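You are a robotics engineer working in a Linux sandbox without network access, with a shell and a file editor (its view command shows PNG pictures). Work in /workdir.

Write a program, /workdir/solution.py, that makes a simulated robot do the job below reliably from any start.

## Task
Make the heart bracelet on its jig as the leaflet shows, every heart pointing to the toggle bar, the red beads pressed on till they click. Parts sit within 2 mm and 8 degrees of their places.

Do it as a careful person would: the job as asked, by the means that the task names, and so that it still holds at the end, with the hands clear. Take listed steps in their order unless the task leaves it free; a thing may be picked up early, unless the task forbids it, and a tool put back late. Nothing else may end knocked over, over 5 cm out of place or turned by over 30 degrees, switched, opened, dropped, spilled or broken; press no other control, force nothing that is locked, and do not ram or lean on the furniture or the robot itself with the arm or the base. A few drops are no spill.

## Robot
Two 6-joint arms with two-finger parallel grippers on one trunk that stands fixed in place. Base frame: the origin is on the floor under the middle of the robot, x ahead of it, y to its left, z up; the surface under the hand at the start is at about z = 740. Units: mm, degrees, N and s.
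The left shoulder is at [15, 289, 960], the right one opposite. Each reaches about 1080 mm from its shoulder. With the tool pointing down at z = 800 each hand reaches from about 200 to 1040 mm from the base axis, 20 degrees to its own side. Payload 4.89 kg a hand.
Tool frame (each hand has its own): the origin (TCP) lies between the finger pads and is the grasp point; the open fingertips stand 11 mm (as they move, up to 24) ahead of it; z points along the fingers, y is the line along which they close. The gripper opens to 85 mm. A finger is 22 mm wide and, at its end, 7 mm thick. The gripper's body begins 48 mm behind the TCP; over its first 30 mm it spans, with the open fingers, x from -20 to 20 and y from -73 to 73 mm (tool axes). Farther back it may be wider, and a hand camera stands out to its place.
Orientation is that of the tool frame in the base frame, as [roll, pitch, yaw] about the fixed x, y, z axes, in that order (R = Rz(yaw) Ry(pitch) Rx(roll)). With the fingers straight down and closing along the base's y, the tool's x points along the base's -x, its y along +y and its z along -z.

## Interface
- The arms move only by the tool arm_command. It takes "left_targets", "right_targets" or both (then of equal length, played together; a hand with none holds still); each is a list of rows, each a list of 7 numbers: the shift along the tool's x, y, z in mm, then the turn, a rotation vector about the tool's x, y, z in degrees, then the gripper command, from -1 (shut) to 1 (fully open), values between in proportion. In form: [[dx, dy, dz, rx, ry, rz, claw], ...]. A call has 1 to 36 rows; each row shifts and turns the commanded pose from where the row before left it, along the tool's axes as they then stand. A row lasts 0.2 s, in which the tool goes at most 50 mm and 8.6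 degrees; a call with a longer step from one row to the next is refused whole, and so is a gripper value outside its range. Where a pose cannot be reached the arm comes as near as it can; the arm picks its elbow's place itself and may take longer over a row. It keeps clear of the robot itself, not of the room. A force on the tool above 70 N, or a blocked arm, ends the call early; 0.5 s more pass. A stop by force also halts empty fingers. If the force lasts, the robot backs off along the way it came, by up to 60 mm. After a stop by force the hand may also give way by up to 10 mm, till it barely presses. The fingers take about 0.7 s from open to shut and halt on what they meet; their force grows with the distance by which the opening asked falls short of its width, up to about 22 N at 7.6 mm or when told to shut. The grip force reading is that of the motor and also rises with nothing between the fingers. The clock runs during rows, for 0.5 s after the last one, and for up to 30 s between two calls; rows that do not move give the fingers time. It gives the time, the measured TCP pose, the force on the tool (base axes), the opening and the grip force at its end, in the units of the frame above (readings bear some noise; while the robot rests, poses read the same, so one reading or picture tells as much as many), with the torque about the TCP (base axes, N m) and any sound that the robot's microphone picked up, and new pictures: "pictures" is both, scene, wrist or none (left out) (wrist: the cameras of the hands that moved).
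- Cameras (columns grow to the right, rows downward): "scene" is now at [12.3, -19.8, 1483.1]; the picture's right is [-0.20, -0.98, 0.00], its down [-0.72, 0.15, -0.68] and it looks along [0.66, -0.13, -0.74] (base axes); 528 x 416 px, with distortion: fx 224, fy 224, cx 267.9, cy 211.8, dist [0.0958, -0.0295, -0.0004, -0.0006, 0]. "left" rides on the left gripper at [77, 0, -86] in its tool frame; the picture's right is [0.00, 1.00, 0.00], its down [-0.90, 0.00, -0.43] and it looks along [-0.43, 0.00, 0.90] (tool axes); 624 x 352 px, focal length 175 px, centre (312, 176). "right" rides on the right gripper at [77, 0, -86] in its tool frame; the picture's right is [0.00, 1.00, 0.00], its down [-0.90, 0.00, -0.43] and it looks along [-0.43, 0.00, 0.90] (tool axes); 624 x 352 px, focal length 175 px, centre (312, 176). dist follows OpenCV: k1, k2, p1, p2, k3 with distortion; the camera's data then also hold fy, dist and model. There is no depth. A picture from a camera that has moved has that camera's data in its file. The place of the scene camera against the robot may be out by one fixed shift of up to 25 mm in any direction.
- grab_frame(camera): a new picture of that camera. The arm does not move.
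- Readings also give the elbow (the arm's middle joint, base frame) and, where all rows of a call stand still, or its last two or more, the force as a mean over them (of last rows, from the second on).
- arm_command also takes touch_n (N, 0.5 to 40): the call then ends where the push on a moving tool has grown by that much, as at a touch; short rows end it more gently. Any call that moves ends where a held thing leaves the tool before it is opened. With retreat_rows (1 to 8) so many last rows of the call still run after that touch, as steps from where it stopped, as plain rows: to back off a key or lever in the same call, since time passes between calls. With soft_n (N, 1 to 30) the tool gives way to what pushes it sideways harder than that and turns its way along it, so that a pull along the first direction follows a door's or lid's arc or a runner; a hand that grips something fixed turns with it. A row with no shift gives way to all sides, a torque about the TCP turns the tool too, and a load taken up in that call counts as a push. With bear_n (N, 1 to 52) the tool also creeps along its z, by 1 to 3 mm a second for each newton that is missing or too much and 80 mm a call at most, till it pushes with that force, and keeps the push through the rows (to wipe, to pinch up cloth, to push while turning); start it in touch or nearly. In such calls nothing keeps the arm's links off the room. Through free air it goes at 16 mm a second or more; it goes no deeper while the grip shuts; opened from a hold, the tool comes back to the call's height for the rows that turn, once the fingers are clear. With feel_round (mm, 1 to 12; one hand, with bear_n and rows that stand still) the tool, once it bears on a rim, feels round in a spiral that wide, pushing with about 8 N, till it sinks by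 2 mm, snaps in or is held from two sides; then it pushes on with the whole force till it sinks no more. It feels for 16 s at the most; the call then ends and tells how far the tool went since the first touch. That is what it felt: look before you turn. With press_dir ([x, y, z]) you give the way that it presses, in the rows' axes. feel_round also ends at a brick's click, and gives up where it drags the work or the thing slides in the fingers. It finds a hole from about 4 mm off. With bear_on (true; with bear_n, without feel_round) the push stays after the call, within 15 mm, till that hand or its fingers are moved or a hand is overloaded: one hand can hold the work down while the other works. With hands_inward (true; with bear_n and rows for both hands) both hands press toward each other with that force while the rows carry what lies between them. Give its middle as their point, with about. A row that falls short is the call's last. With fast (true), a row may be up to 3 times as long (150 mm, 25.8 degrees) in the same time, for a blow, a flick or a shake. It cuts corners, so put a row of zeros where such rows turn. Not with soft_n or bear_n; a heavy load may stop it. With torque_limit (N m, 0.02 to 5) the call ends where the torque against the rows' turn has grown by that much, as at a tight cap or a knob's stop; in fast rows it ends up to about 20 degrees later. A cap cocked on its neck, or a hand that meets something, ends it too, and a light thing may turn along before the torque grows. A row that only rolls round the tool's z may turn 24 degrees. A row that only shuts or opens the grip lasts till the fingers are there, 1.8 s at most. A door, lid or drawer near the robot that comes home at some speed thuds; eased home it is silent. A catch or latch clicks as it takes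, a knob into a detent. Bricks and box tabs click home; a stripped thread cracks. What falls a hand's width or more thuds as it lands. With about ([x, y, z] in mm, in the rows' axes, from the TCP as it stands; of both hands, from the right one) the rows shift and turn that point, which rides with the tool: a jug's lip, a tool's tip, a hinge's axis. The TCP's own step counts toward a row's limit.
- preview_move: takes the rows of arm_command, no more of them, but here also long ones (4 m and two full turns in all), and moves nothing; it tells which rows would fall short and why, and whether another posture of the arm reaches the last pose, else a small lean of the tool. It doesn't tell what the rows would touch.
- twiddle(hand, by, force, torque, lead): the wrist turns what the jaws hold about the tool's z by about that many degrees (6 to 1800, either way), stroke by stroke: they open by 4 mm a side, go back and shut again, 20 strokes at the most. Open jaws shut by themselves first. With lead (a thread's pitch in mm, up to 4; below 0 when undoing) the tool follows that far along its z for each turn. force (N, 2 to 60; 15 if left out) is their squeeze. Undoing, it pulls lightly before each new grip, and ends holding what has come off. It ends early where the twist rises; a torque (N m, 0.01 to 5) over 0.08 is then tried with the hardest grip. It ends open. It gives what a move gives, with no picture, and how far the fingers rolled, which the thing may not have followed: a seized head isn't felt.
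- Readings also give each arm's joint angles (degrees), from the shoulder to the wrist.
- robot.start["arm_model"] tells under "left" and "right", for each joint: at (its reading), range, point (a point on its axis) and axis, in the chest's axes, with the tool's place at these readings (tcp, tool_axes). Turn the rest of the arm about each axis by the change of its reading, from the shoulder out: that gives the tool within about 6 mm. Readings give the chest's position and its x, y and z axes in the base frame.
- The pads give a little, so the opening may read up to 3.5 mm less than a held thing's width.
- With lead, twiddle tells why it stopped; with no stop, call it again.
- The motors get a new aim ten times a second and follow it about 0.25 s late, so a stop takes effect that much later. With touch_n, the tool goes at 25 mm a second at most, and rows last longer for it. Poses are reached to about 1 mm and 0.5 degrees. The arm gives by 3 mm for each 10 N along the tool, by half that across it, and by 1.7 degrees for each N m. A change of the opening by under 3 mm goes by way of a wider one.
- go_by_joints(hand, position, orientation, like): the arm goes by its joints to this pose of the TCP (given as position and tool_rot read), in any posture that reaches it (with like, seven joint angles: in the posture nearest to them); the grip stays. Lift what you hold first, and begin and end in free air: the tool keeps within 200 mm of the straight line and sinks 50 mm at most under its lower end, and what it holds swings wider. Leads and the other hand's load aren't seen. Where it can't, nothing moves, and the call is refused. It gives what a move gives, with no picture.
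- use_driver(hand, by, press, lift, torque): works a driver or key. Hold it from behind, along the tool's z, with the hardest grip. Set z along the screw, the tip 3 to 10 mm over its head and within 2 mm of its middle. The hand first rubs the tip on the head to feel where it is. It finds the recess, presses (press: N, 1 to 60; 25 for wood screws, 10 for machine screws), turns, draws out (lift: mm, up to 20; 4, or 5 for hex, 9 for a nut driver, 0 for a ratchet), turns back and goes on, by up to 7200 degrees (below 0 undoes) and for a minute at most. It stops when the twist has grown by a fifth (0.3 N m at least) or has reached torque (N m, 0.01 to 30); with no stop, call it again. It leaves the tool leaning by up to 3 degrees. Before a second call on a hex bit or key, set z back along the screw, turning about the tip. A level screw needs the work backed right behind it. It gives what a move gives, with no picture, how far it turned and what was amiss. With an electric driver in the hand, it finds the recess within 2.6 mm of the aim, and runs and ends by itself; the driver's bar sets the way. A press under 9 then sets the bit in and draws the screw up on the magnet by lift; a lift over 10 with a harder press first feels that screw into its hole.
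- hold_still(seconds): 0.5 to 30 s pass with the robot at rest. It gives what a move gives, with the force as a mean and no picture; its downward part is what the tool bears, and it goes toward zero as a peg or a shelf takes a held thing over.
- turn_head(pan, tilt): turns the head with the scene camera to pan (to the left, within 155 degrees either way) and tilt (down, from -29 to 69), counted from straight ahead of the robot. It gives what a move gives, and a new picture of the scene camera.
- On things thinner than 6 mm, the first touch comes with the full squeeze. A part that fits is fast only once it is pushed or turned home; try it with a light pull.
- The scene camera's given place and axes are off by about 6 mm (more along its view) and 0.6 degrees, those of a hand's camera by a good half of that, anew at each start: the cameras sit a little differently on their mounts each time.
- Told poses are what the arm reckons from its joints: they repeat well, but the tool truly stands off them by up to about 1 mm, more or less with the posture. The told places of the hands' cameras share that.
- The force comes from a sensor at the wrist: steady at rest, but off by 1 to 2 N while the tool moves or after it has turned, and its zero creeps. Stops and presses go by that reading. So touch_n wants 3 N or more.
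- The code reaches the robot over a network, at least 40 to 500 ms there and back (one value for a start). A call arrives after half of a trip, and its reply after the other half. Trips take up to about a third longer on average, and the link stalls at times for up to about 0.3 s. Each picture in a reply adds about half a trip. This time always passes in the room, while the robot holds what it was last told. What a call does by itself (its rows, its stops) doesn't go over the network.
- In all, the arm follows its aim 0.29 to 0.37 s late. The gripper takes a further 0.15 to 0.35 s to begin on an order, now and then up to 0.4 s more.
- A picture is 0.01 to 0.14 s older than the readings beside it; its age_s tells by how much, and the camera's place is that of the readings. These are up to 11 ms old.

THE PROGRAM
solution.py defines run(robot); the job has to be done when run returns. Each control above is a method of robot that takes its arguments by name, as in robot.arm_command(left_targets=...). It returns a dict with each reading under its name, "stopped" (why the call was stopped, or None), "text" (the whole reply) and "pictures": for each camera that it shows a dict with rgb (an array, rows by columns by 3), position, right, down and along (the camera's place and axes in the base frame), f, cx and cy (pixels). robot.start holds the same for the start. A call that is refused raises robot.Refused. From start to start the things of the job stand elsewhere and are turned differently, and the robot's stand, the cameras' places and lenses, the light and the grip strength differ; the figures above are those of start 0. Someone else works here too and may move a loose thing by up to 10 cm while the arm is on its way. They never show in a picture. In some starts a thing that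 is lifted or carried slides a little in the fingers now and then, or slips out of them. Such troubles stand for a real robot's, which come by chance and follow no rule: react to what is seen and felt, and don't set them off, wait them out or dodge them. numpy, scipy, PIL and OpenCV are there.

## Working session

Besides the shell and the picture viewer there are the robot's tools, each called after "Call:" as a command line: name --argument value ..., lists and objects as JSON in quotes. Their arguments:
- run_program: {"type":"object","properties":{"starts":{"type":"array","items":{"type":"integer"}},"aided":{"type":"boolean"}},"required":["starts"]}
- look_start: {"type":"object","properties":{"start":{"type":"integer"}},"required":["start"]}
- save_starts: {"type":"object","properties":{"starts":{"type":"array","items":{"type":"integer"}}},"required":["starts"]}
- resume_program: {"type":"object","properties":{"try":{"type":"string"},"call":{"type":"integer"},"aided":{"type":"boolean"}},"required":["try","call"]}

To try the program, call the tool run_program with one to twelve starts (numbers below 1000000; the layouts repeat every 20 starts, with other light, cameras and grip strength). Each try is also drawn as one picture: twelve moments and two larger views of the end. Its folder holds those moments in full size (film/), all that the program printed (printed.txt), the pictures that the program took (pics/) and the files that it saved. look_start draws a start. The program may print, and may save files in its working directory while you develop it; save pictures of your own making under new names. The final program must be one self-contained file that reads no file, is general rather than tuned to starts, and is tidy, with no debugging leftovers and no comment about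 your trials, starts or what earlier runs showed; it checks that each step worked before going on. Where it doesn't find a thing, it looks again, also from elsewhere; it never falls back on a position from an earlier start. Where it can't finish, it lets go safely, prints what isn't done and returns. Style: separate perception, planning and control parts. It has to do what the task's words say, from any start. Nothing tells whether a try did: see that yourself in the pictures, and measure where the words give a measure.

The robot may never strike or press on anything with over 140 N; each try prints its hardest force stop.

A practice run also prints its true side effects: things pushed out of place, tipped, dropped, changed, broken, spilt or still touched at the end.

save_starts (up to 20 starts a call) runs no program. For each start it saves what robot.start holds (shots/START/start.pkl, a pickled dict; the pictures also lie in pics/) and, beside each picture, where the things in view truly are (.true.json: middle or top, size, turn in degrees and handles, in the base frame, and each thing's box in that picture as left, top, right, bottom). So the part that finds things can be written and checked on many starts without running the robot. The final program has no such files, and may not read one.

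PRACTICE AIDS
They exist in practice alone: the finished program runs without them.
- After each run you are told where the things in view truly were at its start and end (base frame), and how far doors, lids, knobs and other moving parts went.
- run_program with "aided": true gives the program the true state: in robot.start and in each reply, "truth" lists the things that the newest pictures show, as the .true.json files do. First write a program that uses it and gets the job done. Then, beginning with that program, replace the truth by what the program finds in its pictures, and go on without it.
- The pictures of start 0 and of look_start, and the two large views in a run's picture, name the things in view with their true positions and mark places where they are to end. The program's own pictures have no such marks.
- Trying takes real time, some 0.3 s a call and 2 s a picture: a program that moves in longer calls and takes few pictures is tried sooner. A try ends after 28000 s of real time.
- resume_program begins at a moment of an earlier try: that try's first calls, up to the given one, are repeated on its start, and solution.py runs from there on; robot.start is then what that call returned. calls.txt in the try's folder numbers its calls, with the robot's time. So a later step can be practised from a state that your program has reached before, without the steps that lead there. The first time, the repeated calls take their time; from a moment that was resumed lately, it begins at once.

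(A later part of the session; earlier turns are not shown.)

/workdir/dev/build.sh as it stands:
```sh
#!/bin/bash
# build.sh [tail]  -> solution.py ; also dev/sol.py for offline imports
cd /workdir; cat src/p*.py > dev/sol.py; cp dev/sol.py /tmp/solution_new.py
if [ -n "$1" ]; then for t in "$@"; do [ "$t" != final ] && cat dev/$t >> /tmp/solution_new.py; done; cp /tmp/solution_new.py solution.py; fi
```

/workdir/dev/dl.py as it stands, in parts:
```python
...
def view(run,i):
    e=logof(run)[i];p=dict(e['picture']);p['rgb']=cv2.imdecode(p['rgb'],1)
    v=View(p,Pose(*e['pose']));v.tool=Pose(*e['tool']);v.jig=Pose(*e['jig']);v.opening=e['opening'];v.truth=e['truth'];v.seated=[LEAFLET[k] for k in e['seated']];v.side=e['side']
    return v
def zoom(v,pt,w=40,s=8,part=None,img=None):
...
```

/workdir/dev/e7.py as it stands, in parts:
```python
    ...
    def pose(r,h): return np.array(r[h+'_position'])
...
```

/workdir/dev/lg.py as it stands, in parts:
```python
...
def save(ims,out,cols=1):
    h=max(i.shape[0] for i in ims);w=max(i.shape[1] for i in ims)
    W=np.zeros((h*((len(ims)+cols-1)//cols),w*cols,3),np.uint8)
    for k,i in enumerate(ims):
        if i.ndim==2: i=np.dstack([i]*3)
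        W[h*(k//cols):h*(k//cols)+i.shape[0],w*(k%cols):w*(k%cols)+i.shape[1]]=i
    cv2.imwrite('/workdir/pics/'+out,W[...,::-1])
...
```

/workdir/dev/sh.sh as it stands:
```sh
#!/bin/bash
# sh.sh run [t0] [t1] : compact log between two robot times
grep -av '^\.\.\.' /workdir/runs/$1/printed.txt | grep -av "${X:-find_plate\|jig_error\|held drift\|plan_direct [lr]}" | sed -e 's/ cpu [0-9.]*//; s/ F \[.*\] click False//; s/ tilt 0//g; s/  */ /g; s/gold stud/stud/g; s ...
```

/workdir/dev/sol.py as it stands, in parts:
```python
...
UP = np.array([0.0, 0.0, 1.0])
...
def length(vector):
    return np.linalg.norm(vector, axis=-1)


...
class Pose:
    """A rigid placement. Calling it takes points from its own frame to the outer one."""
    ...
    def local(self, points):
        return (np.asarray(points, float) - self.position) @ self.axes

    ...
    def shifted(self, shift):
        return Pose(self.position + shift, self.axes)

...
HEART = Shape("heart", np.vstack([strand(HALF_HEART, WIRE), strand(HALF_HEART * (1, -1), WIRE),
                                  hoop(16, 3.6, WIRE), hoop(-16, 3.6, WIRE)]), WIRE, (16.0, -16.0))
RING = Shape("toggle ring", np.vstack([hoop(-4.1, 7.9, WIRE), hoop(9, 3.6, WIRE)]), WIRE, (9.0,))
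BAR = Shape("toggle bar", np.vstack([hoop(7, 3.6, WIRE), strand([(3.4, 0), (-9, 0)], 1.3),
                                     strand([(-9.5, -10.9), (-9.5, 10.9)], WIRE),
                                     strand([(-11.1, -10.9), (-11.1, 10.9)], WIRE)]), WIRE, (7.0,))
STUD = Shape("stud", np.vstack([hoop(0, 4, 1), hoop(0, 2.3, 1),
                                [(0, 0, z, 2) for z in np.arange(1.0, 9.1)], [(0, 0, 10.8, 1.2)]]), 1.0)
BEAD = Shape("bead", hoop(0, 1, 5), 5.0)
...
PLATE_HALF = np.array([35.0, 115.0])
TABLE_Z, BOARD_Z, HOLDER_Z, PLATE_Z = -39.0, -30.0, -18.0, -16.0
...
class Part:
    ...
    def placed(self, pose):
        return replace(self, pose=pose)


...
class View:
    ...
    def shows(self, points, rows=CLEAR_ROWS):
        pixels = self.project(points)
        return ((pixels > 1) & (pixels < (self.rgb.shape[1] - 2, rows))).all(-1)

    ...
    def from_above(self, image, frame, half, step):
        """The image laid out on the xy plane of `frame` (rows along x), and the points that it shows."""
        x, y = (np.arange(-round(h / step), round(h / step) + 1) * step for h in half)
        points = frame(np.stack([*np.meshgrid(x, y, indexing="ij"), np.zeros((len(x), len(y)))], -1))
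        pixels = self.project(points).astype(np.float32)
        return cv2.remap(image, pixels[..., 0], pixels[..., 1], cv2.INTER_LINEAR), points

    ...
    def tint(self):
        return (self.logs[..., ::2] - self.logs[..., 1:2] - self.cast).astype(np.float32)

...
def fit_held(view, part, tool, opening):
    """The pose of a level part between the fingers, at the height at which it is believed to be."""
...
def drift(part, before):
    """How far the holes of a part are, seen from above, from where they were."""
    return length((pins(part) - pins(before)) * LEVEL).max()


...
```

View /workdir/pics/b.png

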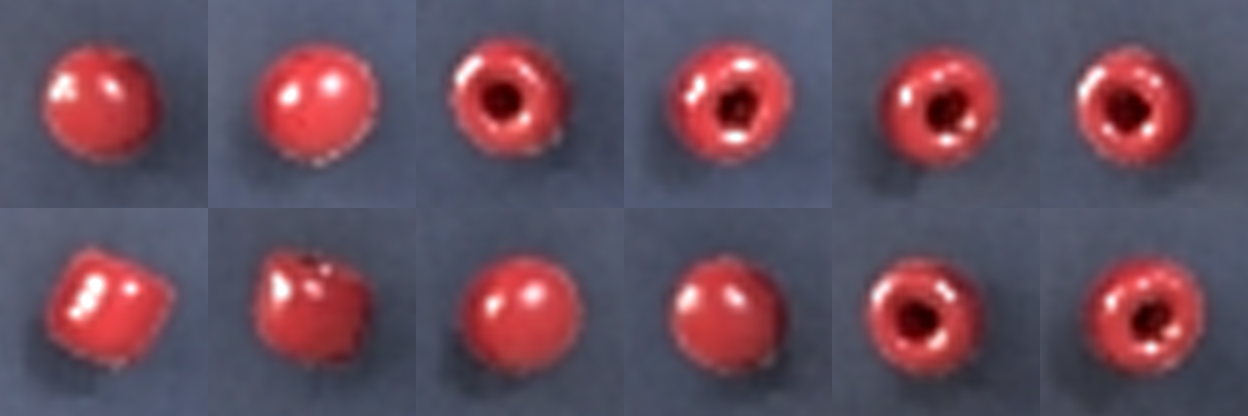

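```bash
cd /workdir; dev/build.sh tail_log.py
```

```text
(no output)
```

Call:
run_program --starts '[42,45,50,51,56,47]' --aided true

```text
start 42: the program ran to its end; ended at 1135 s after 562 calls; force stops 0; side effects: none; picture: runs/026_start42/film.png
truly, at the start (base frame, mm): gold heart link middle [815.0, 205.0, 762.0], turned -180.0 degrees; copper heart link middle [815.0, 145.0, 762.0], turned -180.0 degrees; silver heart link middle [815.0, 85.0, 762.0], turned -180.0 degrees; copper heart link middle [735.0, 175.0, 762.0], turned -180.0 degrees; gold heart link middle [735.0, 115.0, 762.0], turned -180.0 degrees; toggle ring middle [735.0, 235.0, 762.0], turned -180.0 degrees; bracelet jig middle [790.0, -80.0, 765.0], turned -90.0 degrees; work board middle [800.0, -80.0, 750.0], turned -90.0 degrees
truly, at the end (base frame, mm): link stud middle [790.0, 0.0, 783.0], turned -90.0 degrees; link stud middle [790.0, -31.0, 783.0], turned -90.0 degrees; link stud middle [790.0, -64.0, 783.0], turned -89.0 degrees; link stud middle [790.0, -95.0, 783.0], turned -90.0 degrees; link stud middle [790.0, -128.0, 783.0], turned -90.0 degrees; gold heart link middle [791.0, -16.0, 780.0], turned -90.0 degrees; copper heart link middle [790.0, -47.0, 782.0], turned -90.0 degrees; silver heart link middle [790.0, -80.0, 780.0], turned -90.0 degrees; copper heart link middle [790.0, -112.0, 782.0], turned -90.0 degrees; gold heart link middle [790.0, -144.0, 780.0], turned -90.0 degrees; toggle ring middle [790.0, 9.0, 782.0], turned 90.0 degrees; cap bead middle [790.0, 0.0, 788.0], turned -90.0 degrees; cap bead middle [790.0, -31.0, 788.0], turned -90.0 degrees; cap bead middle [790.0, -160.0, 788.0], turned -90.0 degrees
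   held drift 0.40 d=[-0.4   0.04] dyaw 0.6 s0.82 at [-98.4 -80.2  24.8] o=11.7 truth [-98.1 -80.   24.1] yaw -90.0 tilt 0
t=1119 c=555 r v153   held drift 0.19 d=[-0.18  0.08] dyaw 3.9 s0.84 at [  0.1 -80.1  18.5] o=11.7 truth [-0.1 16.   9.2] yaw -90.0 tilt 0
t=1122 c=556 r v153   lower to 26.7 left 2.72 stop=False xy [ -0.11 -80.12   9.1 ] F [-0.9, -0.3, 6.2] click True
t=1128 c=560 r v154 find_plate (array([-0.79, -0.9 ,  0.  ]), np.float64(0.03))
t=1130 c=561 r v155 jig_error (array([ 0.2 , -0.02,  0.  ]), np.float64(-0.09))
The bracelet is done.
..................................................................................................................................................................................................................................................................................................................................................................................................................................................................................................................................................................................................................................................................................................................................................................................................................................................................................................................................................................................................................................................................................................................................................................................................................................................................................................................................................................................................................................................................................................................................................................................................................................................................................................................................................................................................................................................................................................................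..........................................................
t=1135 c=562 r v155 END cpu 40 seated 19

start 45: the program ran to its end; ended at 1100 s after 489 calls; force stops 0; side effects: none; picture: runs/026_start45/film.png
truly, at the start (base frame, mm): link stud middle [685.0, -276.0, 765.0], turned -90.0 degrees; link stud middle [685.0, -384.0, 765.0], turned -90.0 degrees; gold heart link middle [765.0, 205.0, 762.0], turned -180.0 degrees; copper heart link middle [765.0, 145.0, 762.0], turned -180.0 degrees; silver heart link middle [765.0, 85.0, 762.0], turned -180.0 degrees; copper heart link middle [685.0, 175.0, 762.0], turned -180.0 degrees; gold heart link middle [685.0, 115.0, 762.0], turned -180.0 degrees; toggle bar middle [687.0, 55.0, 762.0], turned -180.0 degrees; toggle ring middle [685.0, 235.0, 762.0], turned 180.0 degrees; cap bead middle [765.0, -240.0, 766.0], turned -90.0 degrees; cap bead middle [765.0, -276.0, 766.0], turned -90.0 degrees; cap bead middle [765.0, -312.0, 766.0], turned -90.0 degrees; cap bead middle [765.0, -348.0, 766.0], turned -90.0 degrees; cap bead middle [765.0, -384.0, 766.0], turned -90.0 degrees; cap bead middle [765.0, -420.0, 766.0], turned -90.0 degrees; bracelet jig middle [740.0, -80.0, 765.0], turned -90.0 degrees
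truly, at the end (base frame, mm): link stud middle [740.0, 0.0, 783.0], turned -89.0 degrees; link stud middle [740.0, -32.0, 783.0], turned -89.0 degrees; link stud middle [740.0, -64.0, 783.0], turned -90.0 degrees; link stud middle [740.0, -96.0, 783.0], turned -86.0 degrees; link stud middle [740.0, -128.0, 783.0], turned -89.0 degrees; link stud middle [740.0, -160.0, 783.0], turned -90.0 degrees; gold heart link middle [740.0, -16.0, 780.0], turned -90.0 degrees; copper heart link middle [740.0, -48.0, 782.0], turned -90.0 degrees; silver heart link middle [740.0, -80.0, 780.0], turned -90.0 degrees; copper heart link middle [740.0, -112.0, 782.0], turned -90.0 degrees; gold heart link middle [740.0, -144.0, 780.0], turned -90.0 degrees; toggle bar middle [740.0, -167.0, 782.0], turned -90.0 degrees; toggle ring middle [740.0, 9.0, 782.0], turned 90.0 degrees; cap bead middle [740.0, 0.0, 788.0], turned -90.0 degrees; cap bead middle [740.0, -32.0, 788.0], turned -90.0 degrees; cap bead middle [740.0, -64.0, 788.0], turned -114.0 degrees
-0.6] dyaw -8.1 s0.85 at [ -0.  -80.2  17.6] o=11.5 truth [-0.2 16.2  8.6] yaw -114.0 tilt 0
t=1080 c=482 r v140   lower to 26.2 left 2.51 stop=False xy [  0.09 -80.12   8.91] F [-0.7, -0.2, 5.2] click True
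t=1086 c=485 r v141 find_plate (array([-0.37, -0.08,  0.  ]), np.float64(-0.27))
t=1089 c=486 r v142 jig_error (array([0.15, 0.58, 0.  ]), np.float64(-0.07))
t=1094 c=488 r v144 examine [red bead 0.0,80.0,9.4 yaw 0.0 tilt 0 s1.00] -> [red bead 0.1,80.2,9.4 yaw -18.6 tilt 0 s0.83] truth [-0.2 80.2  8.6] yaw -90.0 tilt 0 cpu 0.2
The bracelet is done.
............................................................................................................................................................................................................................................................................................................................................................................................................................................................................................................................................................................................................................................................................................................................................................................................................................................................................................................................................................................................................................................................................................................................................................................................................................................................................................................................................................................................................................................................................................................................................................................................................................................................................................................................................................................................................................................................................................................................................................................
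t=1100 c=489 r v144 END cpu 25 seated 19

start 50: the program ran to its end; ended at 937 s after 519 calls; force stops 0; side effects: none; picture: runs/026_start50/film.png
truly, at the start (base frame, mm): gold heart link middle [815.0, 355.0, 762.0], turned -180.0 degrees; copper heart link middle [815.0, 295.0, 762.0], turned -180.0 degrees; silver heart link middle [815.0, 235.0, 762.0], turned -180.0 degrees; copper heart link middle [735.0, 325.0, 762.0], turned -180.0 degrees; gold heart link middle [735.0, 265.0, 762.0], turned -180.0 degrees; toggle bar middle [737.0, 205.0, 762.0], turned -180.0 degrees
truly, at the end (base frame, mm): link stud middle [790.0, 150.0, 783.0], turned -91.0 degrees; link stud middle [790.0, 118.0, 783.0], turned -90.0 degrees; link stud middle [790.0, 86.0, 783.0], turned -90.0 degrees; link stud middle [790.0, 54.0, 783.0], turned -90.0 degrees; link stud middle [790.0, 23.0, 783.0], turned -90.0 degrees; gold heart link middle [790.0, 134.0, 780.0], turned -90.0 degrees; copper heart link middle [790.0, 102.0, 782.0], turned -90.0 degrees; silver heart link middle [790.0, 70.0, 780.0], turned -90.0 degrees; copper heart link middle [790.0, 39.0, 782.0], turned -90.0 degrees; gold heart link middle [790.0, 6.0, 780.0], turned -90.0 degrees; toggle ring middle [790.0, 159.0, 782.0], turned 90.0 degrees; cap bead middle [790.0, 150.0, 788.0], turned -92.0 degrees; cap bead middle [790.0, 118.0, 788.0], turned -90.0 degrees; cap bead middle [790.0, 86.0, 788.0], turned -90.0 degrees; cap bead middle [790.0, 54.0, 788.0], turned -90.0 degrees; cap bead middle [790.0, 23.0, 788.0], turned -90.0 degrees
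 r v130   held drift 0.24 d=[-0.23  0.09] dyaw -4.4 s0.82 at [-97.7 -80.   23.4] o=11.6 truth [-97.5 -80.1  22.9] yaw -90.0 tilt 0
t=921 c=512 r v131   held drift 0.19 d=[0.06 0.18] dyaw 0.7 s0.84 at [  0.1 -80.2  18.6] o=11.6 truth [-0.2 15.5  8.9] yaw -90.0 tilt 0
t=924 c=513 r v131   lower to 27.1 left 2.88 stop=False xy [ -0.15 -79.77   9.27] F [-1.3, -0.2, 6.1] click True
t=929 c=517 r v132 find_plate (array([-0.66, -0.47,  0.  ]), np.float64(0.09))
t=931 c=518 r v133 jig_error (array([ 0.05, -0.04,  0.  ]), np.float64(0.08))
The bracelet is done.
.................................................................................................................................................................................................................................................................................................................................................................................................................................................................................................................................................................................................................................................................................................................................................................................................................................................................................................................................................................................................................................................................................................................................................................................................................................................................................................................................................................................................................................................................................................................................................................................................................................................................................................................................................................................................................................................................................................................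...........................................................
t=936 c=519 r v133 END cpu 28 seated 19

start 51: the program ran to its end; ended at 774 s after 399 calls; force stops 0; side effects: none; picture: runs/026_start51/film.png
truly, at the start (base frame, mm): gold heart link middle [765.0, 155.0, 762.0], turned -180.0 degrees; copper heart link middle [765.0, 95.0, 762.0], turned -180.0 degrees; silver heart link middle [765.0, 35.0, 762.0], turned -180.0 degrees; copper heart link middle [685.0, 125.0, 762.0], turned -180.0 degrees; gold heart link middle [685.0, 65.0, 762.0], turned -180.0 degrees; toggle bar middle [687.0, 5.0, 762.0], turned -180.0 degrees; toggle ring middle [685.0, 185.0, 762.0], turned -180.0 degrees; cap bead middle [765.0, -290.0, 766.0], turned -90.0 degrees; cap bead middle [765.0, -326.0, 766.0], turned -90.0 degrees; cap bead middle [765.0, -362.0, 766.0], turned -90.0 degrees; cap bead middle [765.0, -398.0, 766.0], turned -90.0 degrees; cap bead middle [765.0, -434.0, 766.0], turned -90.0 degrees; cap bead middle [765.0, -470.0, 766.0], turned -90.0 degrees; bracelet jig middle [740.0, -130.0, 765.0], turned -90.0 degrees; work board middle [750.0, -130.0, 750.0], turned -90.0 degrees
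truly, at the end (base frame, mm): link stud middle [740.0, -50.0, 783.0], turned -90.0 degrees; link stud middle [740.0, -82.0, 783.0], turned -90.0 degrees; link stud middle [740.0, -114.0, 783.0], turned -90.0 degrees; link stud middle [740.0, -178.0, 783.0], turned -90.0 degrees; link stud middle [740.0, -209.0, 783.0], turned -89.0 degrees; link stud middle [740.0, -146.0, 783.0], turned -88.0 degrees; gold heart link middle [765.0, 155.0, 762.0], turned 180.0 degrees; copper heart link middle [765.0, 95.0, 762.0], turned -180.0 degrees; silver heart link middle [765.0, 35.0, 762.0], turned -180.0 degrees; copper heart link middle [685.0, 125.0, 762.0], turned -180.0 degrees; gold heart link middle [685.0, 65.0, 762.0], turned -180.0 degrees; toggle bar middle [687.0, 5.0, 762.0], turned -180.0 degrees; toggle ring middle [685.0, 185.0, 762.0], turned -180.0 degrees; cap bead middle [765.0, -290.0, 766.0], turned -90.0 degrees; cap bead middle [765.0, -326.0, 766.0], turned -90.0 degrees; cap bead middle [765.0, -362.0, 766.0], turned -90.0 degrees
ower to -2.3 left 4.91 stop=True xy [ 25.42 284.71 -16.92] F [0.0, 0.2, -0.2] click False
t=765 c=396 l v118 PUT DOWN [gold heart 25.4,284.7,-16.9 yaw -0.1 tilt 0 s0.86] [-1. -0.]
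t=767 c=397 l v119 find_plate (array([-1.38,  0.78,  0.  ]), np.float64(0.13))
t=769 c=398 l v120 jig_error (array([-0.24, -0.24,  0.  ]), np.float64(-0.01))
Stopped: the gold heart could not be seated. Not on the jig: gold heart, silver heart, gold heart, copper heart, copper heart, gold toggle ring, gold toggle bar, red bead, red bead, red bead, red bead, red bead, red bead.
............................................................................................................................................................................................................................................................................................................................................................................................................................................................................................................................................................................................................................................................................................................................................................................................................................................................................................................................................................................................................................................................................................................................................................................................................................................................................................................................................................................................................................................................................................................................................................................................................................................................................................................................................................................................................................................................................................................................................................................
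t=774 c=399 l v120 END cpu 27 seated 6

start 56: the program ran to its end; ended at 764 s after 429 calls; force stops 0; side effects: none; picture: runs/026_start56/film.png
truly, at the start (base frame, mm): link stud middle [635.0, -190.0, 765.0], turned -90.0 degrees; link stud middle [635.0, -226.0, 765.0], turned -90.0 degrees; link stud middle [635.0, -262.0, 765.0], turned -90.0 degrees; link stud middle [635.0, -298.0, 765.0], turned -90.0 degrees; link stud middle [635.0, -334.0, 765.0], turned -90.0 degrees; gold heart link middle [715.0, 255.0, 762.0], turned -180.0 degrees; copper heart link middle [715.0, 195.0, 762.0], turned -180.0 degrees; silver heart link middle [715.0, 135.0, 762.0], turned -180.0 degrees; copper heart link middle [635.0, 225.0, 762.0], turned -180.0 degrees; gold heart link middle [635.0, 165.0, 762.0], turned -180.0 degrees; toggle bar middle [637.0, 105.0, 762.0], turned -180.0 degrees; toggle ring middle [635.0, 285.0, 762.0], turned -180.0 degrees; cap bead middle [715.0, -190.0, 766.0], turned -90.0 degrees; cap bead middle [715.0, -226.0, 766.0], turned -90.0 degrees; cap bead middle [715.0, -262.0, 766.0], turned -90.0 degrees; cap bead middle [715.0, -298.0, 766.0], turned -90.0 degrees
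truly, at the end (base frame, mm): link stud middle [690.0, 51.0, 783.0], turned -90.0 degrees; link stud middle [690.0, 18.0, 783.0], turned -90.0 degrees; link stud middle [690.0, -14.0, 783.0], turned -90.0 degrees; link stud middle [690.0, -45.0, 783.0], turned -90.0 degrees; link stud middle [690.0, -77.0, 783.0], turned -90.0 degrees; link stud middle [690.0, -109.0, 783.0], turned -90.0 degrees; gold heart link middle [691.0, 34.0, 780.0], turned -90.0 degrees; copper heart link middle [691.0, 2.0, 782.0], turned -90.0 degrees; silver heart link middle [691.0, -30.0, 780.0], turned -90.0 degrees; copper heart link middle [690.0, -62.0, 782.0], turned -90.0 degrees; gold heart link middle [691.0, -94.0, 780.0], turned -90.0 degrees; toggle bar middle [691.0, -117.0, 782.0], turned -90.0 degrees; toggle ring middle [690.0, 59.0, 782.0], turned 90.0 degrees; cap bead middle [690.0, 51.0, 788.0], turned -90.0 degrees; cap bead middle [690.0, 18.0, 788.0], turned -90.0 degrees; cap bead middle [690.0, -14.0, 788.0], turned -90.0 degrees
12 r v125   held drift 0.65 d=[-0.54 -0.36] dyaw 0.3 s0.80 at [-98.  -79.8  24.4] o=11.6 truth [ 0.  15.7  9. ] yaw -90.0 tilt 0
t=750 c=423 r v126   held drift 0.47 d=[-0.42 -0.21] dyaw 3.6 s0.83 at [  0.1 -79.9  17.7] o=11.6 truth [ 0.  15.7  9. ] yaw -90.0 tilt 0
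t=752 c=424 r v126   lower to 26.7 left 2.45 stop=False xy [  0.2  -79.9    8.86] F [-0.1, 0.1, 5.1] click True
t=757 c=427 r v127 find_plate (array([ 0.01, -0.59,  0.  ]), np.float64(-0.04))
t=759 c=428 r v128 jig_error (array([-0.06,  0.34,  0.  ]), np.float64(-0.0))
The bracelet is done.
............................................................................................................................................................................................................................................................................................................................................................................................................................................................................................................................................................................................................................................................................................................................................................................................................................................................................................................................................................................................................................................................................................................................................................................................................................................................................................................................................................................................................................................................................................................................................................................................................................................................................................................................................................................................................................................................................................................................................................................
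t=764 c=429 r v128 END cpu 22 seated 19

start 47: the program ran to its end; ended at 971 s after 385 calls; force stops 0; side effects: none; picture: runs/026_start47/film.png
truly, at the start (base frame, mm): gold heart link middle [815.0, 155.0, 762.0], turned -180.0 degrees; copper heart link middle [815.0, 95.0, 762.0], turned -180.0 degrees; silver heart link middle [815.0, 35.0, 762.0], turned -180.0 degrees; copper heart link middle [735.0, 125.0, 762.0], turned -180.0 degrees; gold heart link middle [735.0, 65.0, 762.0], turned -180.0 degrees; toggle bar middle [737.0, 5.0, 762.0], turned -180.0 degrees; toggle ring middle [735.0, 185.0, 762.0], turned -180.0 degrees; cap bead middle [815.0, -326.0, 766.0], turned -90.0 degrees; cap bead middle [815.0, -362.0, 766.0], turned -90.0 degrees; cap bead middle [815.0, -398.0, 766.0], turned -90.0 degrees; cap bead middle [815.0, -434.0, 766.0], turned -90.0 degrees; cap bead middle [815.0, -470.0, 766.0], turned -90.0 degrees; bracelet jig middle [790.0, -130.0, 765.0], turned -90.0 degrees; work board middle [800.0, -130.0, 750.0], turned -90.0 degrees
truly, at the end (base frame, mm): link stud middle [790.0, -50.0, 783.0], turned -90.0 degrees; link stud middle [790.0, -82.0, 783.0], turned -90.0 degrees; link stud middle [790.0, -114.0, 783.0], turned -90.0 degrees; gold heart link middle [790.0, -66.0, 780.0], turned -90.0 degrees; copper heart link middle [815.0, 95.0, 762.0], turned -180.0 degrees; silver heart link middle [815.0, 35.0, 762.0], turned 180.0 degrees; copper heart link middle [735.0, 125.0, 762.0], turned -180.0 degrees; gold heart link middle [735.0, 65.0, 762.0], turned -180.0 degrees; toggle bar middle [737.0, 5.0, 762.0], turned -180.0 degrees; toggle ring middle [735.0, 185.0, 762.0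], turned -180.0 degrees
v115   lower to -2.3 left 4.80 stop=True xy [ 24.88 164.81 -17.  ] F [-0.4, -0.1, 0.9] click False
t=962 c=382 r v115 PUT DOWN [silver heart 24.9,164.8,-17.0 yaw -0.0 tilt 0 s0.82] [-0. -0.]
t=964 c=383 r v116 find_plate (array([-0.05, -1.55,  0.  ]), np.float64(0.19))
t=966 c=384 r v117 jig_error (array([ 0.09, -0.45,  0.  ]), np.float64(0.05))
Stopped: the silver heart could not be seated. Not on the jig: silver heart, gold heart, copper heart, copper heart, gold toggle ring, gold toggle bar, red bead, red bead, red bead, red bead, red bead, red bead.
.......................................................................................................................................................................................................................................................................................................................................................................................................................................................................................................................................................................................................................................................................................................................................................................................................................................................................................................................................................................................................................................................................................................................................................................................................................................................................................................................................................................................................................................................................................................................................................................................................................................................................................................................................................................................................................................................................................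.....................................................................................
t=971 c=385 r v117 END cpu 36 seated 7
```

```bash
cd /workdir; for s in 42 45 50 51 56 47; do echo "== $s"; grep -a -B1 "Trying" runs/026_start$s/printed.txt | grep -av "^--" | cut -c1-150 | awk '/^Trying/{print prev " || " $0} {prev=$1" "$5" "$6}' | head -8; done; X="find_plate\|jig_error" W=190 dev/sh.sh 026_start51 330 450 | grep -a -A14 "examine .gold heart" | head -30
```

```text
== 42
t=141 examine [gold || Trying again: the gold stud does not sit right
t=203 examine [gold || Trying again: the gold stud does not sit right
== 45
t=169 lower to || Trying again: the gold stud slipped out of the fingers
t=283 lower to || Trying again: the gold stud slipped out of the fingers
== 50
== 51
t=336 held drift || Trying again: the jig has moved
t=384 held drift || Trying again: the jig has moved
t=429 held drift || Trying again: the jig has moved
t=472 held drift || Trying again: the jig has moved
t=516 held drift || Trying again: the jig has moved
t=564 held drift || Trying again: the jig has moved
t=606 held drift || Trying again: the jig has moved
t=655 held drift || Trying again: the jig has moved
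== 56
== 47
t=415 held drift || Trying again: the silver heart has slid too far in the fingers
t=476 held drift || Trying again: the silver heart has slid too far in the fingers
t=535 held drift || Trying again: the silver heart has slid too far in the fingers
t=592 held drift || Trying again: the silver heart has slid too far in the fingers
t=649 held drift || Trying again: the silver heart has slid too far in the fingers
t=707 held drift || Trying again: the silver heart has slid too far in the fingers
t=772 held drift || Trying again: the silver heart has slid too far in the fingers
t=830 held drift || Trying again: the silver heart has slid too far in the fingers
t=365 l v60 examine [gold heart 24.3,283.8,-16.9 yaw -0.0 s0.87] -> [gold heart 24.9,284.8,-16.9 yaw -0.0 s0.85] truth [ 25.1 284.8 -16.5] yaw -180.0
t=365 l v60 plan_direct left [ 31.08 284.75 2.59] [-0. 0.] w29.0 o38.0 bite 3.8 ov 11.0 floor False
t=375 l v60 lower to 2.6 left -0.52 stop=False xy [ 31.52 285.09 2.07]
t=384 l v61 held drift 0.34 d=[-0.16 -0.25] dyaw -0.3 s0.79 at [-95.2 64.2 26.2] o=28.8 truth [-95. 63.8 26.1] yaw -90.0 tilt 1
Trying again: the jig has moved
t=399 l v62 lower to -2.8 left 5.04 stop=True xy [ 25.31 284.94 -16.79]
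t=402 l v62 PUT DOWN [gold heart 25.3,284.9,-16.8 yaw 0.2 s0.85] [-0. -0.]
t=409 l v65 spot [ 25. 285.] [cop eart -55,255,-17 0.88] [cop eart 25,225,-17 0.88] [gol eart 25,284,-17 0.87] [gol eart -55,195,-17 0.86] [sil eart 25,165,-17 0.83] [gol ring -55,315,-17 0.
t=413 l v67 examine [gold heart 25.2,284.3,-16.9 yaw -0.1 s0.87] -> [gold heart 25.4,284.8,-16.9 yaw -0.2 s0.86] truth [ 25.1 284.8 -16.5] yaw 180.0
t=413 l v67 plan_direct left [ 31.63 284.75 2.59] [-0. 0.] w29.0 o38.0 bite 3.8 ov 11.0 floor False
t=420 l v67 lower to 2.6 left 0.38 stop=False xy [ 31.62 285.29 2.97]
t=429 l v68 held drift 0.21 d=[-0.12 -0.17] dyaw -0.0 s0.76 at [-94.8 64.1 25.4] o=28.8 truth [-95. 63.8 26.1] yaw -90.0
Trying again: the jig has moved
t=443 l v69 lower to -1.9 left 4.85 stop=True xy [ 25.94 285.03 -17. ]
t=446 l v69 PUT DOWN [gold heart 25.9,285.0,-17.0 yaw -0.1 s0.86] [-0. -0.]
```

```bash
cd /workdir; X="find_plate\|jig_error" W=190 dev/sh.sh 026_start47 | grep -a -A14 "examine .silver heart" | head -24
```

```text
t=389 l v60 examine [silver heart 25.5,165.0,-16.9 yaw 0.1 s0.86] -> [silver heart 25.2,164.7,-16.9 yaw 0.2 s0.83] truth [ 24.9 164.5 -15.8] yaw -180.0
t=389 l v60 plan_direct right [ 31.36 164.74 2.59] [0. 0.] w29.0 o38.0 bite 3.8 ov 11.0 floor False
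t=405 r v60 lower to 2.6 left 0.14 stop=False xy [ 31.25 164.6 2.73]
t=415 r v61 held drift 0.99 d=[-0.78 0.25] dyaw 0.6 s0.47 at [-95.1 -0.1 25.1] o=28.9 truth [-94.9 -0.8 24.6] yaw -90.0 tilt 1
Trying again: the silver heart has slid too far in the fingers
t=424 r v61 lower to -2.2 left 4.89 stop=True xy [ 25.08 164.84 -17.03]
t=428 r v61 PUT DOWN [silver heart 25.1,164.8,-17.0 yaw 0.2 s0.83] [ 0. -0.]
t=442 l v64 spot [ 25. 165.] [gol eart -55,195,-17 0.89] [cop eart 25,225,-17 0.87] [cop eart -55,255,-17 0.86] [sil eart 25,165,-17 0.85] [gol bar -53,135,-17 0.90]
t=447 l v66 examine [silver heart 24.5,165.1,-16.9 yaw -0.1 s0.85] -> [silver heart 24.9,165.0,-16.9 yaw 0.2 s0.82] truth [ 24.9 165.5 -15.8] yaw -180.0
t=447 l v66 plan_direct right [ 31.05 165.04 2.59] [0. 0.] w29.0 o38.0 bite 3.8 ov 11.0 floor False
t=466 r v66 lower to 2.6 left 0.14 stop=False xy [ 31.35 165.1 2.74]
t=476 r v67 held drift 0.88 d=[-0.63 0.28] dyaw 0.7 s0.50 at [-95.2 -0.3 25. ] o=28.9 truth [-94.9 -0.8 24.6] yaw -90.0
Trying again: the silver heart has slid too far in the fingers
t=485 r v67 lower to -2.1 left 4.85 stop=True xy [ 24.96 164.86 -17.03]
t=488 r v67 PUT DOWN [silver heart 25.0,164.9,-17.0 yaw 0.1 s0.82] [-0. 0.]
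t=503 l v70 spot [ 25. 165.] [gol eart -55,195,-17 0.89] [cop eart 25,225,-17 0.87] [sil eart 25,165,-17 0.87] [cop eart -55,255,-17 0.86] [gol bar -53,135,-17 0.89]
t=508 l v72 examine [silver heart 25.0,164.9,-16.9 yaw -0.1 s0.87] -> [silver heart 25.0,165.0,-16.9 yaw -0.1 s0.83] truth [ 24.9 164.5 -15.8] yaw -180.0
t=508 l v72 plan_direct right [ 31.19 164.97 2.59] [-0. 0.] w29.0 o38.0 bite 3.8 ov 11.0 floor False
t=525 r v72 lower to 2.6 left 0.14 stop=False xy [ 30.85 164.9 2.74]
t=535 r v73 held drift 0.89 d=[-0.71 0.45] dyaw 0.2 s0.46 at [-95.2 0.2 24.9] o=28.9 truth [-94.9 -0.8 24.6] yaw -90.0 tilt 1
Trying again: the silver heart has slid too far in the fingers
t=544 r v73 lower to -2.0 left 4.85 stop=True xy [ 25.04 164.6 -17.01]
t=548 r v73 PUT DOWN [silver heart 25.0,164.6,-17.0 yaw 0.4 s0.83] [-0. 0.]
t=562 l v76 spot [ 25. 165.] [gol eart -55,195,-17 0.89] [cop eart -55,255,-17 0.87] [cop eart 25,225,-17 0.86] [sil eart 25,165,-17 0.86] [gol bar -52,135,-17 0.91]
```

```bash
cd /workdir; W=190 dev/sh.sh 026_start42 120 260 | head -24; cat > /tmp/a.py <<'E'
import sys; sys.path.insert(0,'/workdir/dev')
from dl import *
a=view('026_start51',62); b=view('026_start47',61)
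g=lambda m: np.dstack([(np.clip(m,0,1)*255).astype(np.uint8)]*3)
lg.save([a.rgb,g(a.blue),b.rgb,g(b.wire)],'b.png',2); print(a.cast,b.cast,view('026_start51',60).cast,view('026_start51',61).cast)
E
python3 /tmp/a.py
```

```text
t=127 r v19 lower to 22.7 left 3.99 stop=True xy [ 0.01 80.05 -1.01]
t=141 l v21 examine [stud 0.0,80.0,-1.0 yaw 0.0 s1.00] -> [stud -0.4,80.1,1.0 yaw -1.7 s0.89] truth [ 0.5 79.4 4.7] yaw -90.0
Trying again: the stud does not sit right
t=148 l v25 examine [stud -0.4,80.1,1.0 yaw -1.7 s0.89] -> [stud -0.5,79.9,1.0 yaw -4.5 s0.90] truth [ 0.5 79.4 4.7] yaw -90.0
t=148 l v25 plan_direct None
t=148 l v25 plan_any_grip left [-0.51 79.89 29.09] [-0. 0.] w4.0 o13.0 bite 3.8 ov 11.0 floor False
t=156 l v25 lower to 29.1 left -0.15 stop=False xy [-0.98 79.68 28.94]
t=166 l v25 lower to -5.9 left 7.38 stop=True xy [-95.02 90.11 -26.61]
t=169 l v25 PUT DOWN [stud -95.0,90.1,-26.6 yaw -4.5 s0.90] [-0. 0.]
t=171 l v26 spot [-95. 90.] [gol eart -55,194,-17 0.84] [gol bar -53,135,-17 0.85] [gol bar -25,102,-15 0.57] [gol stud -95,90,-29 0.85]
t=175 l v28 examine [stud -95.1,90.4,-29.0 yaw -1.2 s0.85] -> [stud -94.8,90.7,-29.0 yaw 1.1 s0.90] truth [-94.5 90.3 -23.3] yaw -90.0
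t=184 l v28 lower to -0.9 left 0.24 stop=False xy [-88.79 90.91 -0.67]
t=197 l v30 lower to 23.4 left 3.42 stop=True xy [ 0.02 79.94 -1.59]
t=203 l v32 examine [stud 0.0,80.0,-1.0 yaw 0.0 s1.00] -> [stud -0.2,80.1,1.0 yaw 1.2 s0.90] truth [ 0.5 79.4 4.7] yaw -90.0
Trying again: the stud does not sit right
t=211 l v36 examine [stud -0.2,80.1,1.0 yaw 1.2 s0.90] -> [stud -0.2,79.7,-1.0 yaw -1.0 s0.90] truth [ 0.5 79.4 4.7] yaw -90.0
t=221 r v38 examine [stud -55.1,-196.5,-17.0 yaw -5.0 s0.92] -> [stud -55.4,-196.3,-19.0 yaw -2.9 s0.90] truth [ -55.1 -196. -14. ] yaw -90.0
t=227 r v38 lower to 9.1 left 0.01 stop=False xy [ -49.31 -196.08 9.1 ]
t=244 r v40 lower to 23.2 left 5.49 stop=True xy [-0.28 47.9 0.5 ]
t=248 r v40 feel True [-0.84 47.8 -1.05] it sank and bears again, or is held from two sides; the commanded pose is now t
t=255 r v42 examine [stud 0.0,48.0,-1.0 yaw 0.0 s1.00] -> [stud -0.3,47.2,-1.0 yaw -2.2 s0.89] truth [-0.1 48. 4.2] yaw -90.0
t=259 r v44 examine [stud -55.1,-232.2,-17.0 yaw 0.5 s0.92] -> [stud -55.4,-232.3,-19.0 yaw 1.8 s0.90] truth [ -55.1 -232. -14. ] yaw -90.0
[ 0.06 -0.02] [0.13 0.  ] [ 0.07 -0.02] [ 0.06 -0.02]
```

View /workdir/pics/b.png

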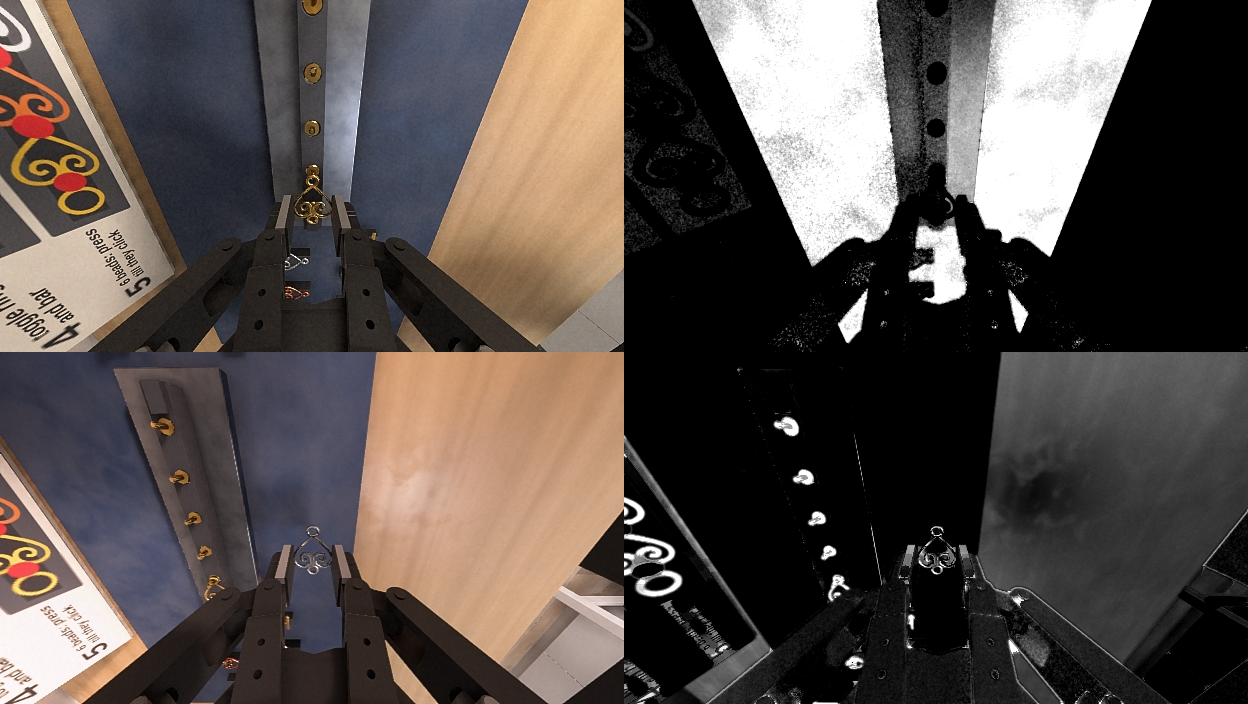

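```bash
cd /workdir; cat >> dev/dl.py <<'E'
def helds(run):
    """(view index, believed part) for every fit_held line"""
    out=[];last=None
    for l in open(f'/workdir/runs/{run}/printed.txt'):
        m=re.search(r'examine \[(\w*) ([a-z ]+) [-\d]',l)
        if m: last=(m[1],{s.name:s for s in (HEART,RING,BAR,STUD,BEAD)}[m[2]])
        m=re.search(r'v(\d+) +held drift ([\d.]+) .* s([-\d.]+) at \[(.*?)\] o=([\d.]+)(?: truth \[(.*?)\] yaw ([-\d.]+))?',l)
        if m: out.append((int(m[1]),Part(last[1],last[0],Pose(np.array(m[4].split(),float),yaw=-90 if last[1] is RING else 90)),float(m[3]),float(m[2])))
    return out
import glob,os
def runs(*pats): return [os.path.basename(r) for p in pats for r in sorted(glob.glob('/workdir/runs/'+p)) if os.path.exists(r+'/log.pkl')]
E
cat > /tmp/a.py <<'E'
import sys; sys.path.insert(0,'/workdir/dev')
from dl import *
from collections import defaultdict
D=defaultdict(list)
for run in runs('019*','026*'):
    worst=0
    for i,p,s,d in helds(run):
        v=view(run,i); lane=abs(p.pose.position[0])>40
        k=(p.name,'lane' if lane else 'jig')
        if not lane:
            u=(v.tint[...,1]-v.tint[...,0]).astype(np.float32)
            im,pts=v.from_above(cv2.blur(u,(3,3)),Pose(UP*PLATE_Z),PLATE_HALF-3,2); b=im[v.shows(pts)]
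            worst=max(worst,np.percentile(b,90))
        if not p.shape.is_link: D[k].append((s,s,0)); continue
        if lane:
            v.__dict__['wire']=np.maximum(v.wire,0.6*(1-v.blue)).astype(np.float32)
        r=fit_held(v,p,v.tool,v.opening)
        w=[fit_held(v,p.placed(p.pose.shifted(np.array(o))),v.tool,v.opening) for o in ((0,7,0),(0,-7,0),(0,12,0))]
        D[k].append((s,r.score,max([x.score for x in w if drift(x,r)>2] or [0])))
    print(run,'plate blue p90 worst',round(float(worst),2))
for k in sorted(D):
    a=np.array(D[k]); print(k,len(a),'old',np.sort(a[:,0])[:4],'new',np.sort(a[:,1])[:4],'wrong',np.sort(a[:,2])[-3:])
E
timeout 550 python3 -u /tmp/a.py
```

```text
019_start0 plate blue p90 worst 0.1
019_start21 plate blue p90 worst 0.05
019_start23 plate blue p90 worst 0.06
019_start30 plate blue p90 worst 0.14
026_start42 plate blue p90 worst 0.03
026_start45 plate blue p90 worst 0.15
026_start47 plate blue p90 worst 0.13
026_start50 plate blue p90 worst 0.08
026_start51 plate blue p90 worst 0.09
026_start56 plate blue p90 worst 0.08
('copper heart', 'jig') 32 old [0.52 0.54 0.55 0.55] new [0.52 0.54 0.55 0.55] wrong [0.1  0.11 0.12]
('copper heart', 'lane') 18 old [0.66 0.67 0.67 0.67] new [0.73 0.76 0.76 0.77] wrong [0.09 0.1  0.1 ]
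('gold heart', 'jig') 34 old [0.56 0.6  0.62 0.62] new [0.56 0.6  0.61 0.62] wrong [0.18 0.2  0.2 ]
('gold heart', 'lane') 29 old [0.71 0.74 0.74 0.75] new [0.76 0.77 0.77 0.77] wrong [0.09 0.1  0.11]
('gold stud', 'jig') 63 old [0.67 0.78 0.8  0.8 ] new [0.67 0.78 0.8  0.8 ] wrong [0. 0. 0.]
('gold stud', 'lane') 63 old [0.83 0.84 0.85 0.85] new [0.83 0.84 0.85 0.85] wrong [0. 0. 0.]
('gold toggle bar', 'jig') 16 old [0.52 0.52 0.54 0.54] new [0.52 0.52 0.53 0.54] wrong [0. 0. 0.]
('gold toggle bar', 'lane') 8 old [0.83 0.83 0.84 0.85] new [0.79 0.8  0.81 0.81] wrong [0.14 0.17 0.17]
('gold toggle ring', 'jig') 18 old [0.45 0.47 0.48 0.49] new [0.45 0.48 0.48 0.49] wrong [0.   0.09 0.11]
('gold toggle ring', 'lane') 17 old [0.78 0.8  0.82 0.83] new [0.77 0.78 0.78 0.79] wrong [0. 0. 0.]
('red bead', 'jig') 48 old [0.68 0.71 0.81 0.82] new [0.68 0.71 0.81 0.82] wrong [0. 0. 0.]
('red bead', 'lane') 49 old [0.66 0.67 0.8  0.8 ] new [0.66 0.67 0.8  0.8 ] wrong [0. 0. 0.]
('silver heart', 'jig') 16 old [0.46 0.5  0.51 0.51] new [0.46 0.5  0.5  0.51] wrong [0.19 0.2  0.24]
('silver heart', 'lane') 18 old [0.44 0.46 0.46 0.46] new [0.68 0.68 0.69 0.7 ] wrong [0.09 0.09 0.1 ]
```

```bash
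cd /workdir; cat > /tmp/a.py <<'E'
import sys; sys.path.insert(0,'/workdir/dev')
from dl import *
from collections import defaultdict
D=defaultdict(list)
for run in runs('019*','026*'):
    seen=set()
    for i,p,s,d in helds(run):
        v=view(run,i)
        if abs(p.pose.position[0])<40 or not p.shape.is_link: continue
        a=fit_held(v,p,v.tool,v.opening)
        v.__dict__['wire']=np.maximum(v.wire,0.6*(1-v.blue)).astype(np.float32)
        b=fit_held(v,p,v.tool,v.opening)
        key={HEART:'heart link',RING:'ring',BAR:'bar'}[p.shape]
        ts=[t for t in v.truth if key in t['name'] and length(v.jig.local(t['centre'])-p.pose.position)<6]
        if not ts or (p.name in seen and run[-2:] in ('47','51')): continue
        seen.add(p.name); c=v.jig.local(ts[0]['centre'])
        D[p.name].append([*(p.pose.position-c)[:2],*(a.pose.position-c)[:2],*(b.pose.position-c)[:2]])
for k in sorted(D):
    a=np.array(D[k]); print(k,len(a),'believed/old/new mean',np.median(a,0),'sd',a.std(0))
E
timeout 550 python3 -u /tmp/a.py
```

```text
copper heart 18 believed/old/new mean [-0.14  0.21 -0.21  0.41 -0.17  0.36] sd [0.39 0.43 0.5  0.58 0.46 0.57]
gold heart 20 believed/old/new mean [ 0.03  0.17 -0.1   0.19 -0.09  0.16] sd [0.39 0.47 0.4  0.53 0.4  0.53]
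gold toggle bar 8 believed/old/new mean [ 0.03  0.36 -0.01  0.07 -0.02  0.04] sd [0.4  0.47 0.5  0.46 0.48 0.47]
gold toggle ring 17 believed/old/new mean [-0.05  0.97 -0.02  0.24  0.    0.26] sd [0.6  0.59 0.52 0.54 0.52 0.52]
silver heart 9 believed/old/new mean [-0.08  0.47 -0.33  0.33 -0.3   0.22] sd [0.38 0.5  0.52 0.57 0.48 0.56]
```

```bash
cd /workdir; cat > /tmp/a.py <<'E'
import sys; sys.path.insert(0,'/workdir/dev')
from dl import *
R='025_start0'; ims=[]
for i in (17,18,19):
    v=view(R,i)
    im,pts=v.from_above(v.rgb,Pose((-116.2,11,-24)),(10,10),0.0625); ims.append(im[::-1,::-1])
    print(v.pose.position)
v=view(R,22); im,pts=v.from_above(v.rgb,Pose((-116.2,11,-24)),(10,10),0.0625); ims.append(im[::-1,::-1])
# held upright beads, seen obliquely
for run,k in (('026_start42',-2),('026_start50',-2),('026_start56',-2),('026_start45',-2)):
    i,p,s,d=helds(run)[k]; ims.append(zoom(view(run,i),p.pose.position,w=26.75,s=12,part=p))
lg.save(ims,'b.png',4)
E
python3 /tmp/a.py
```

```text
[-118.86  -10.21  175.35]
[-136.38  -40.93  135.34]
[-136.16   62.59  135.62]
```

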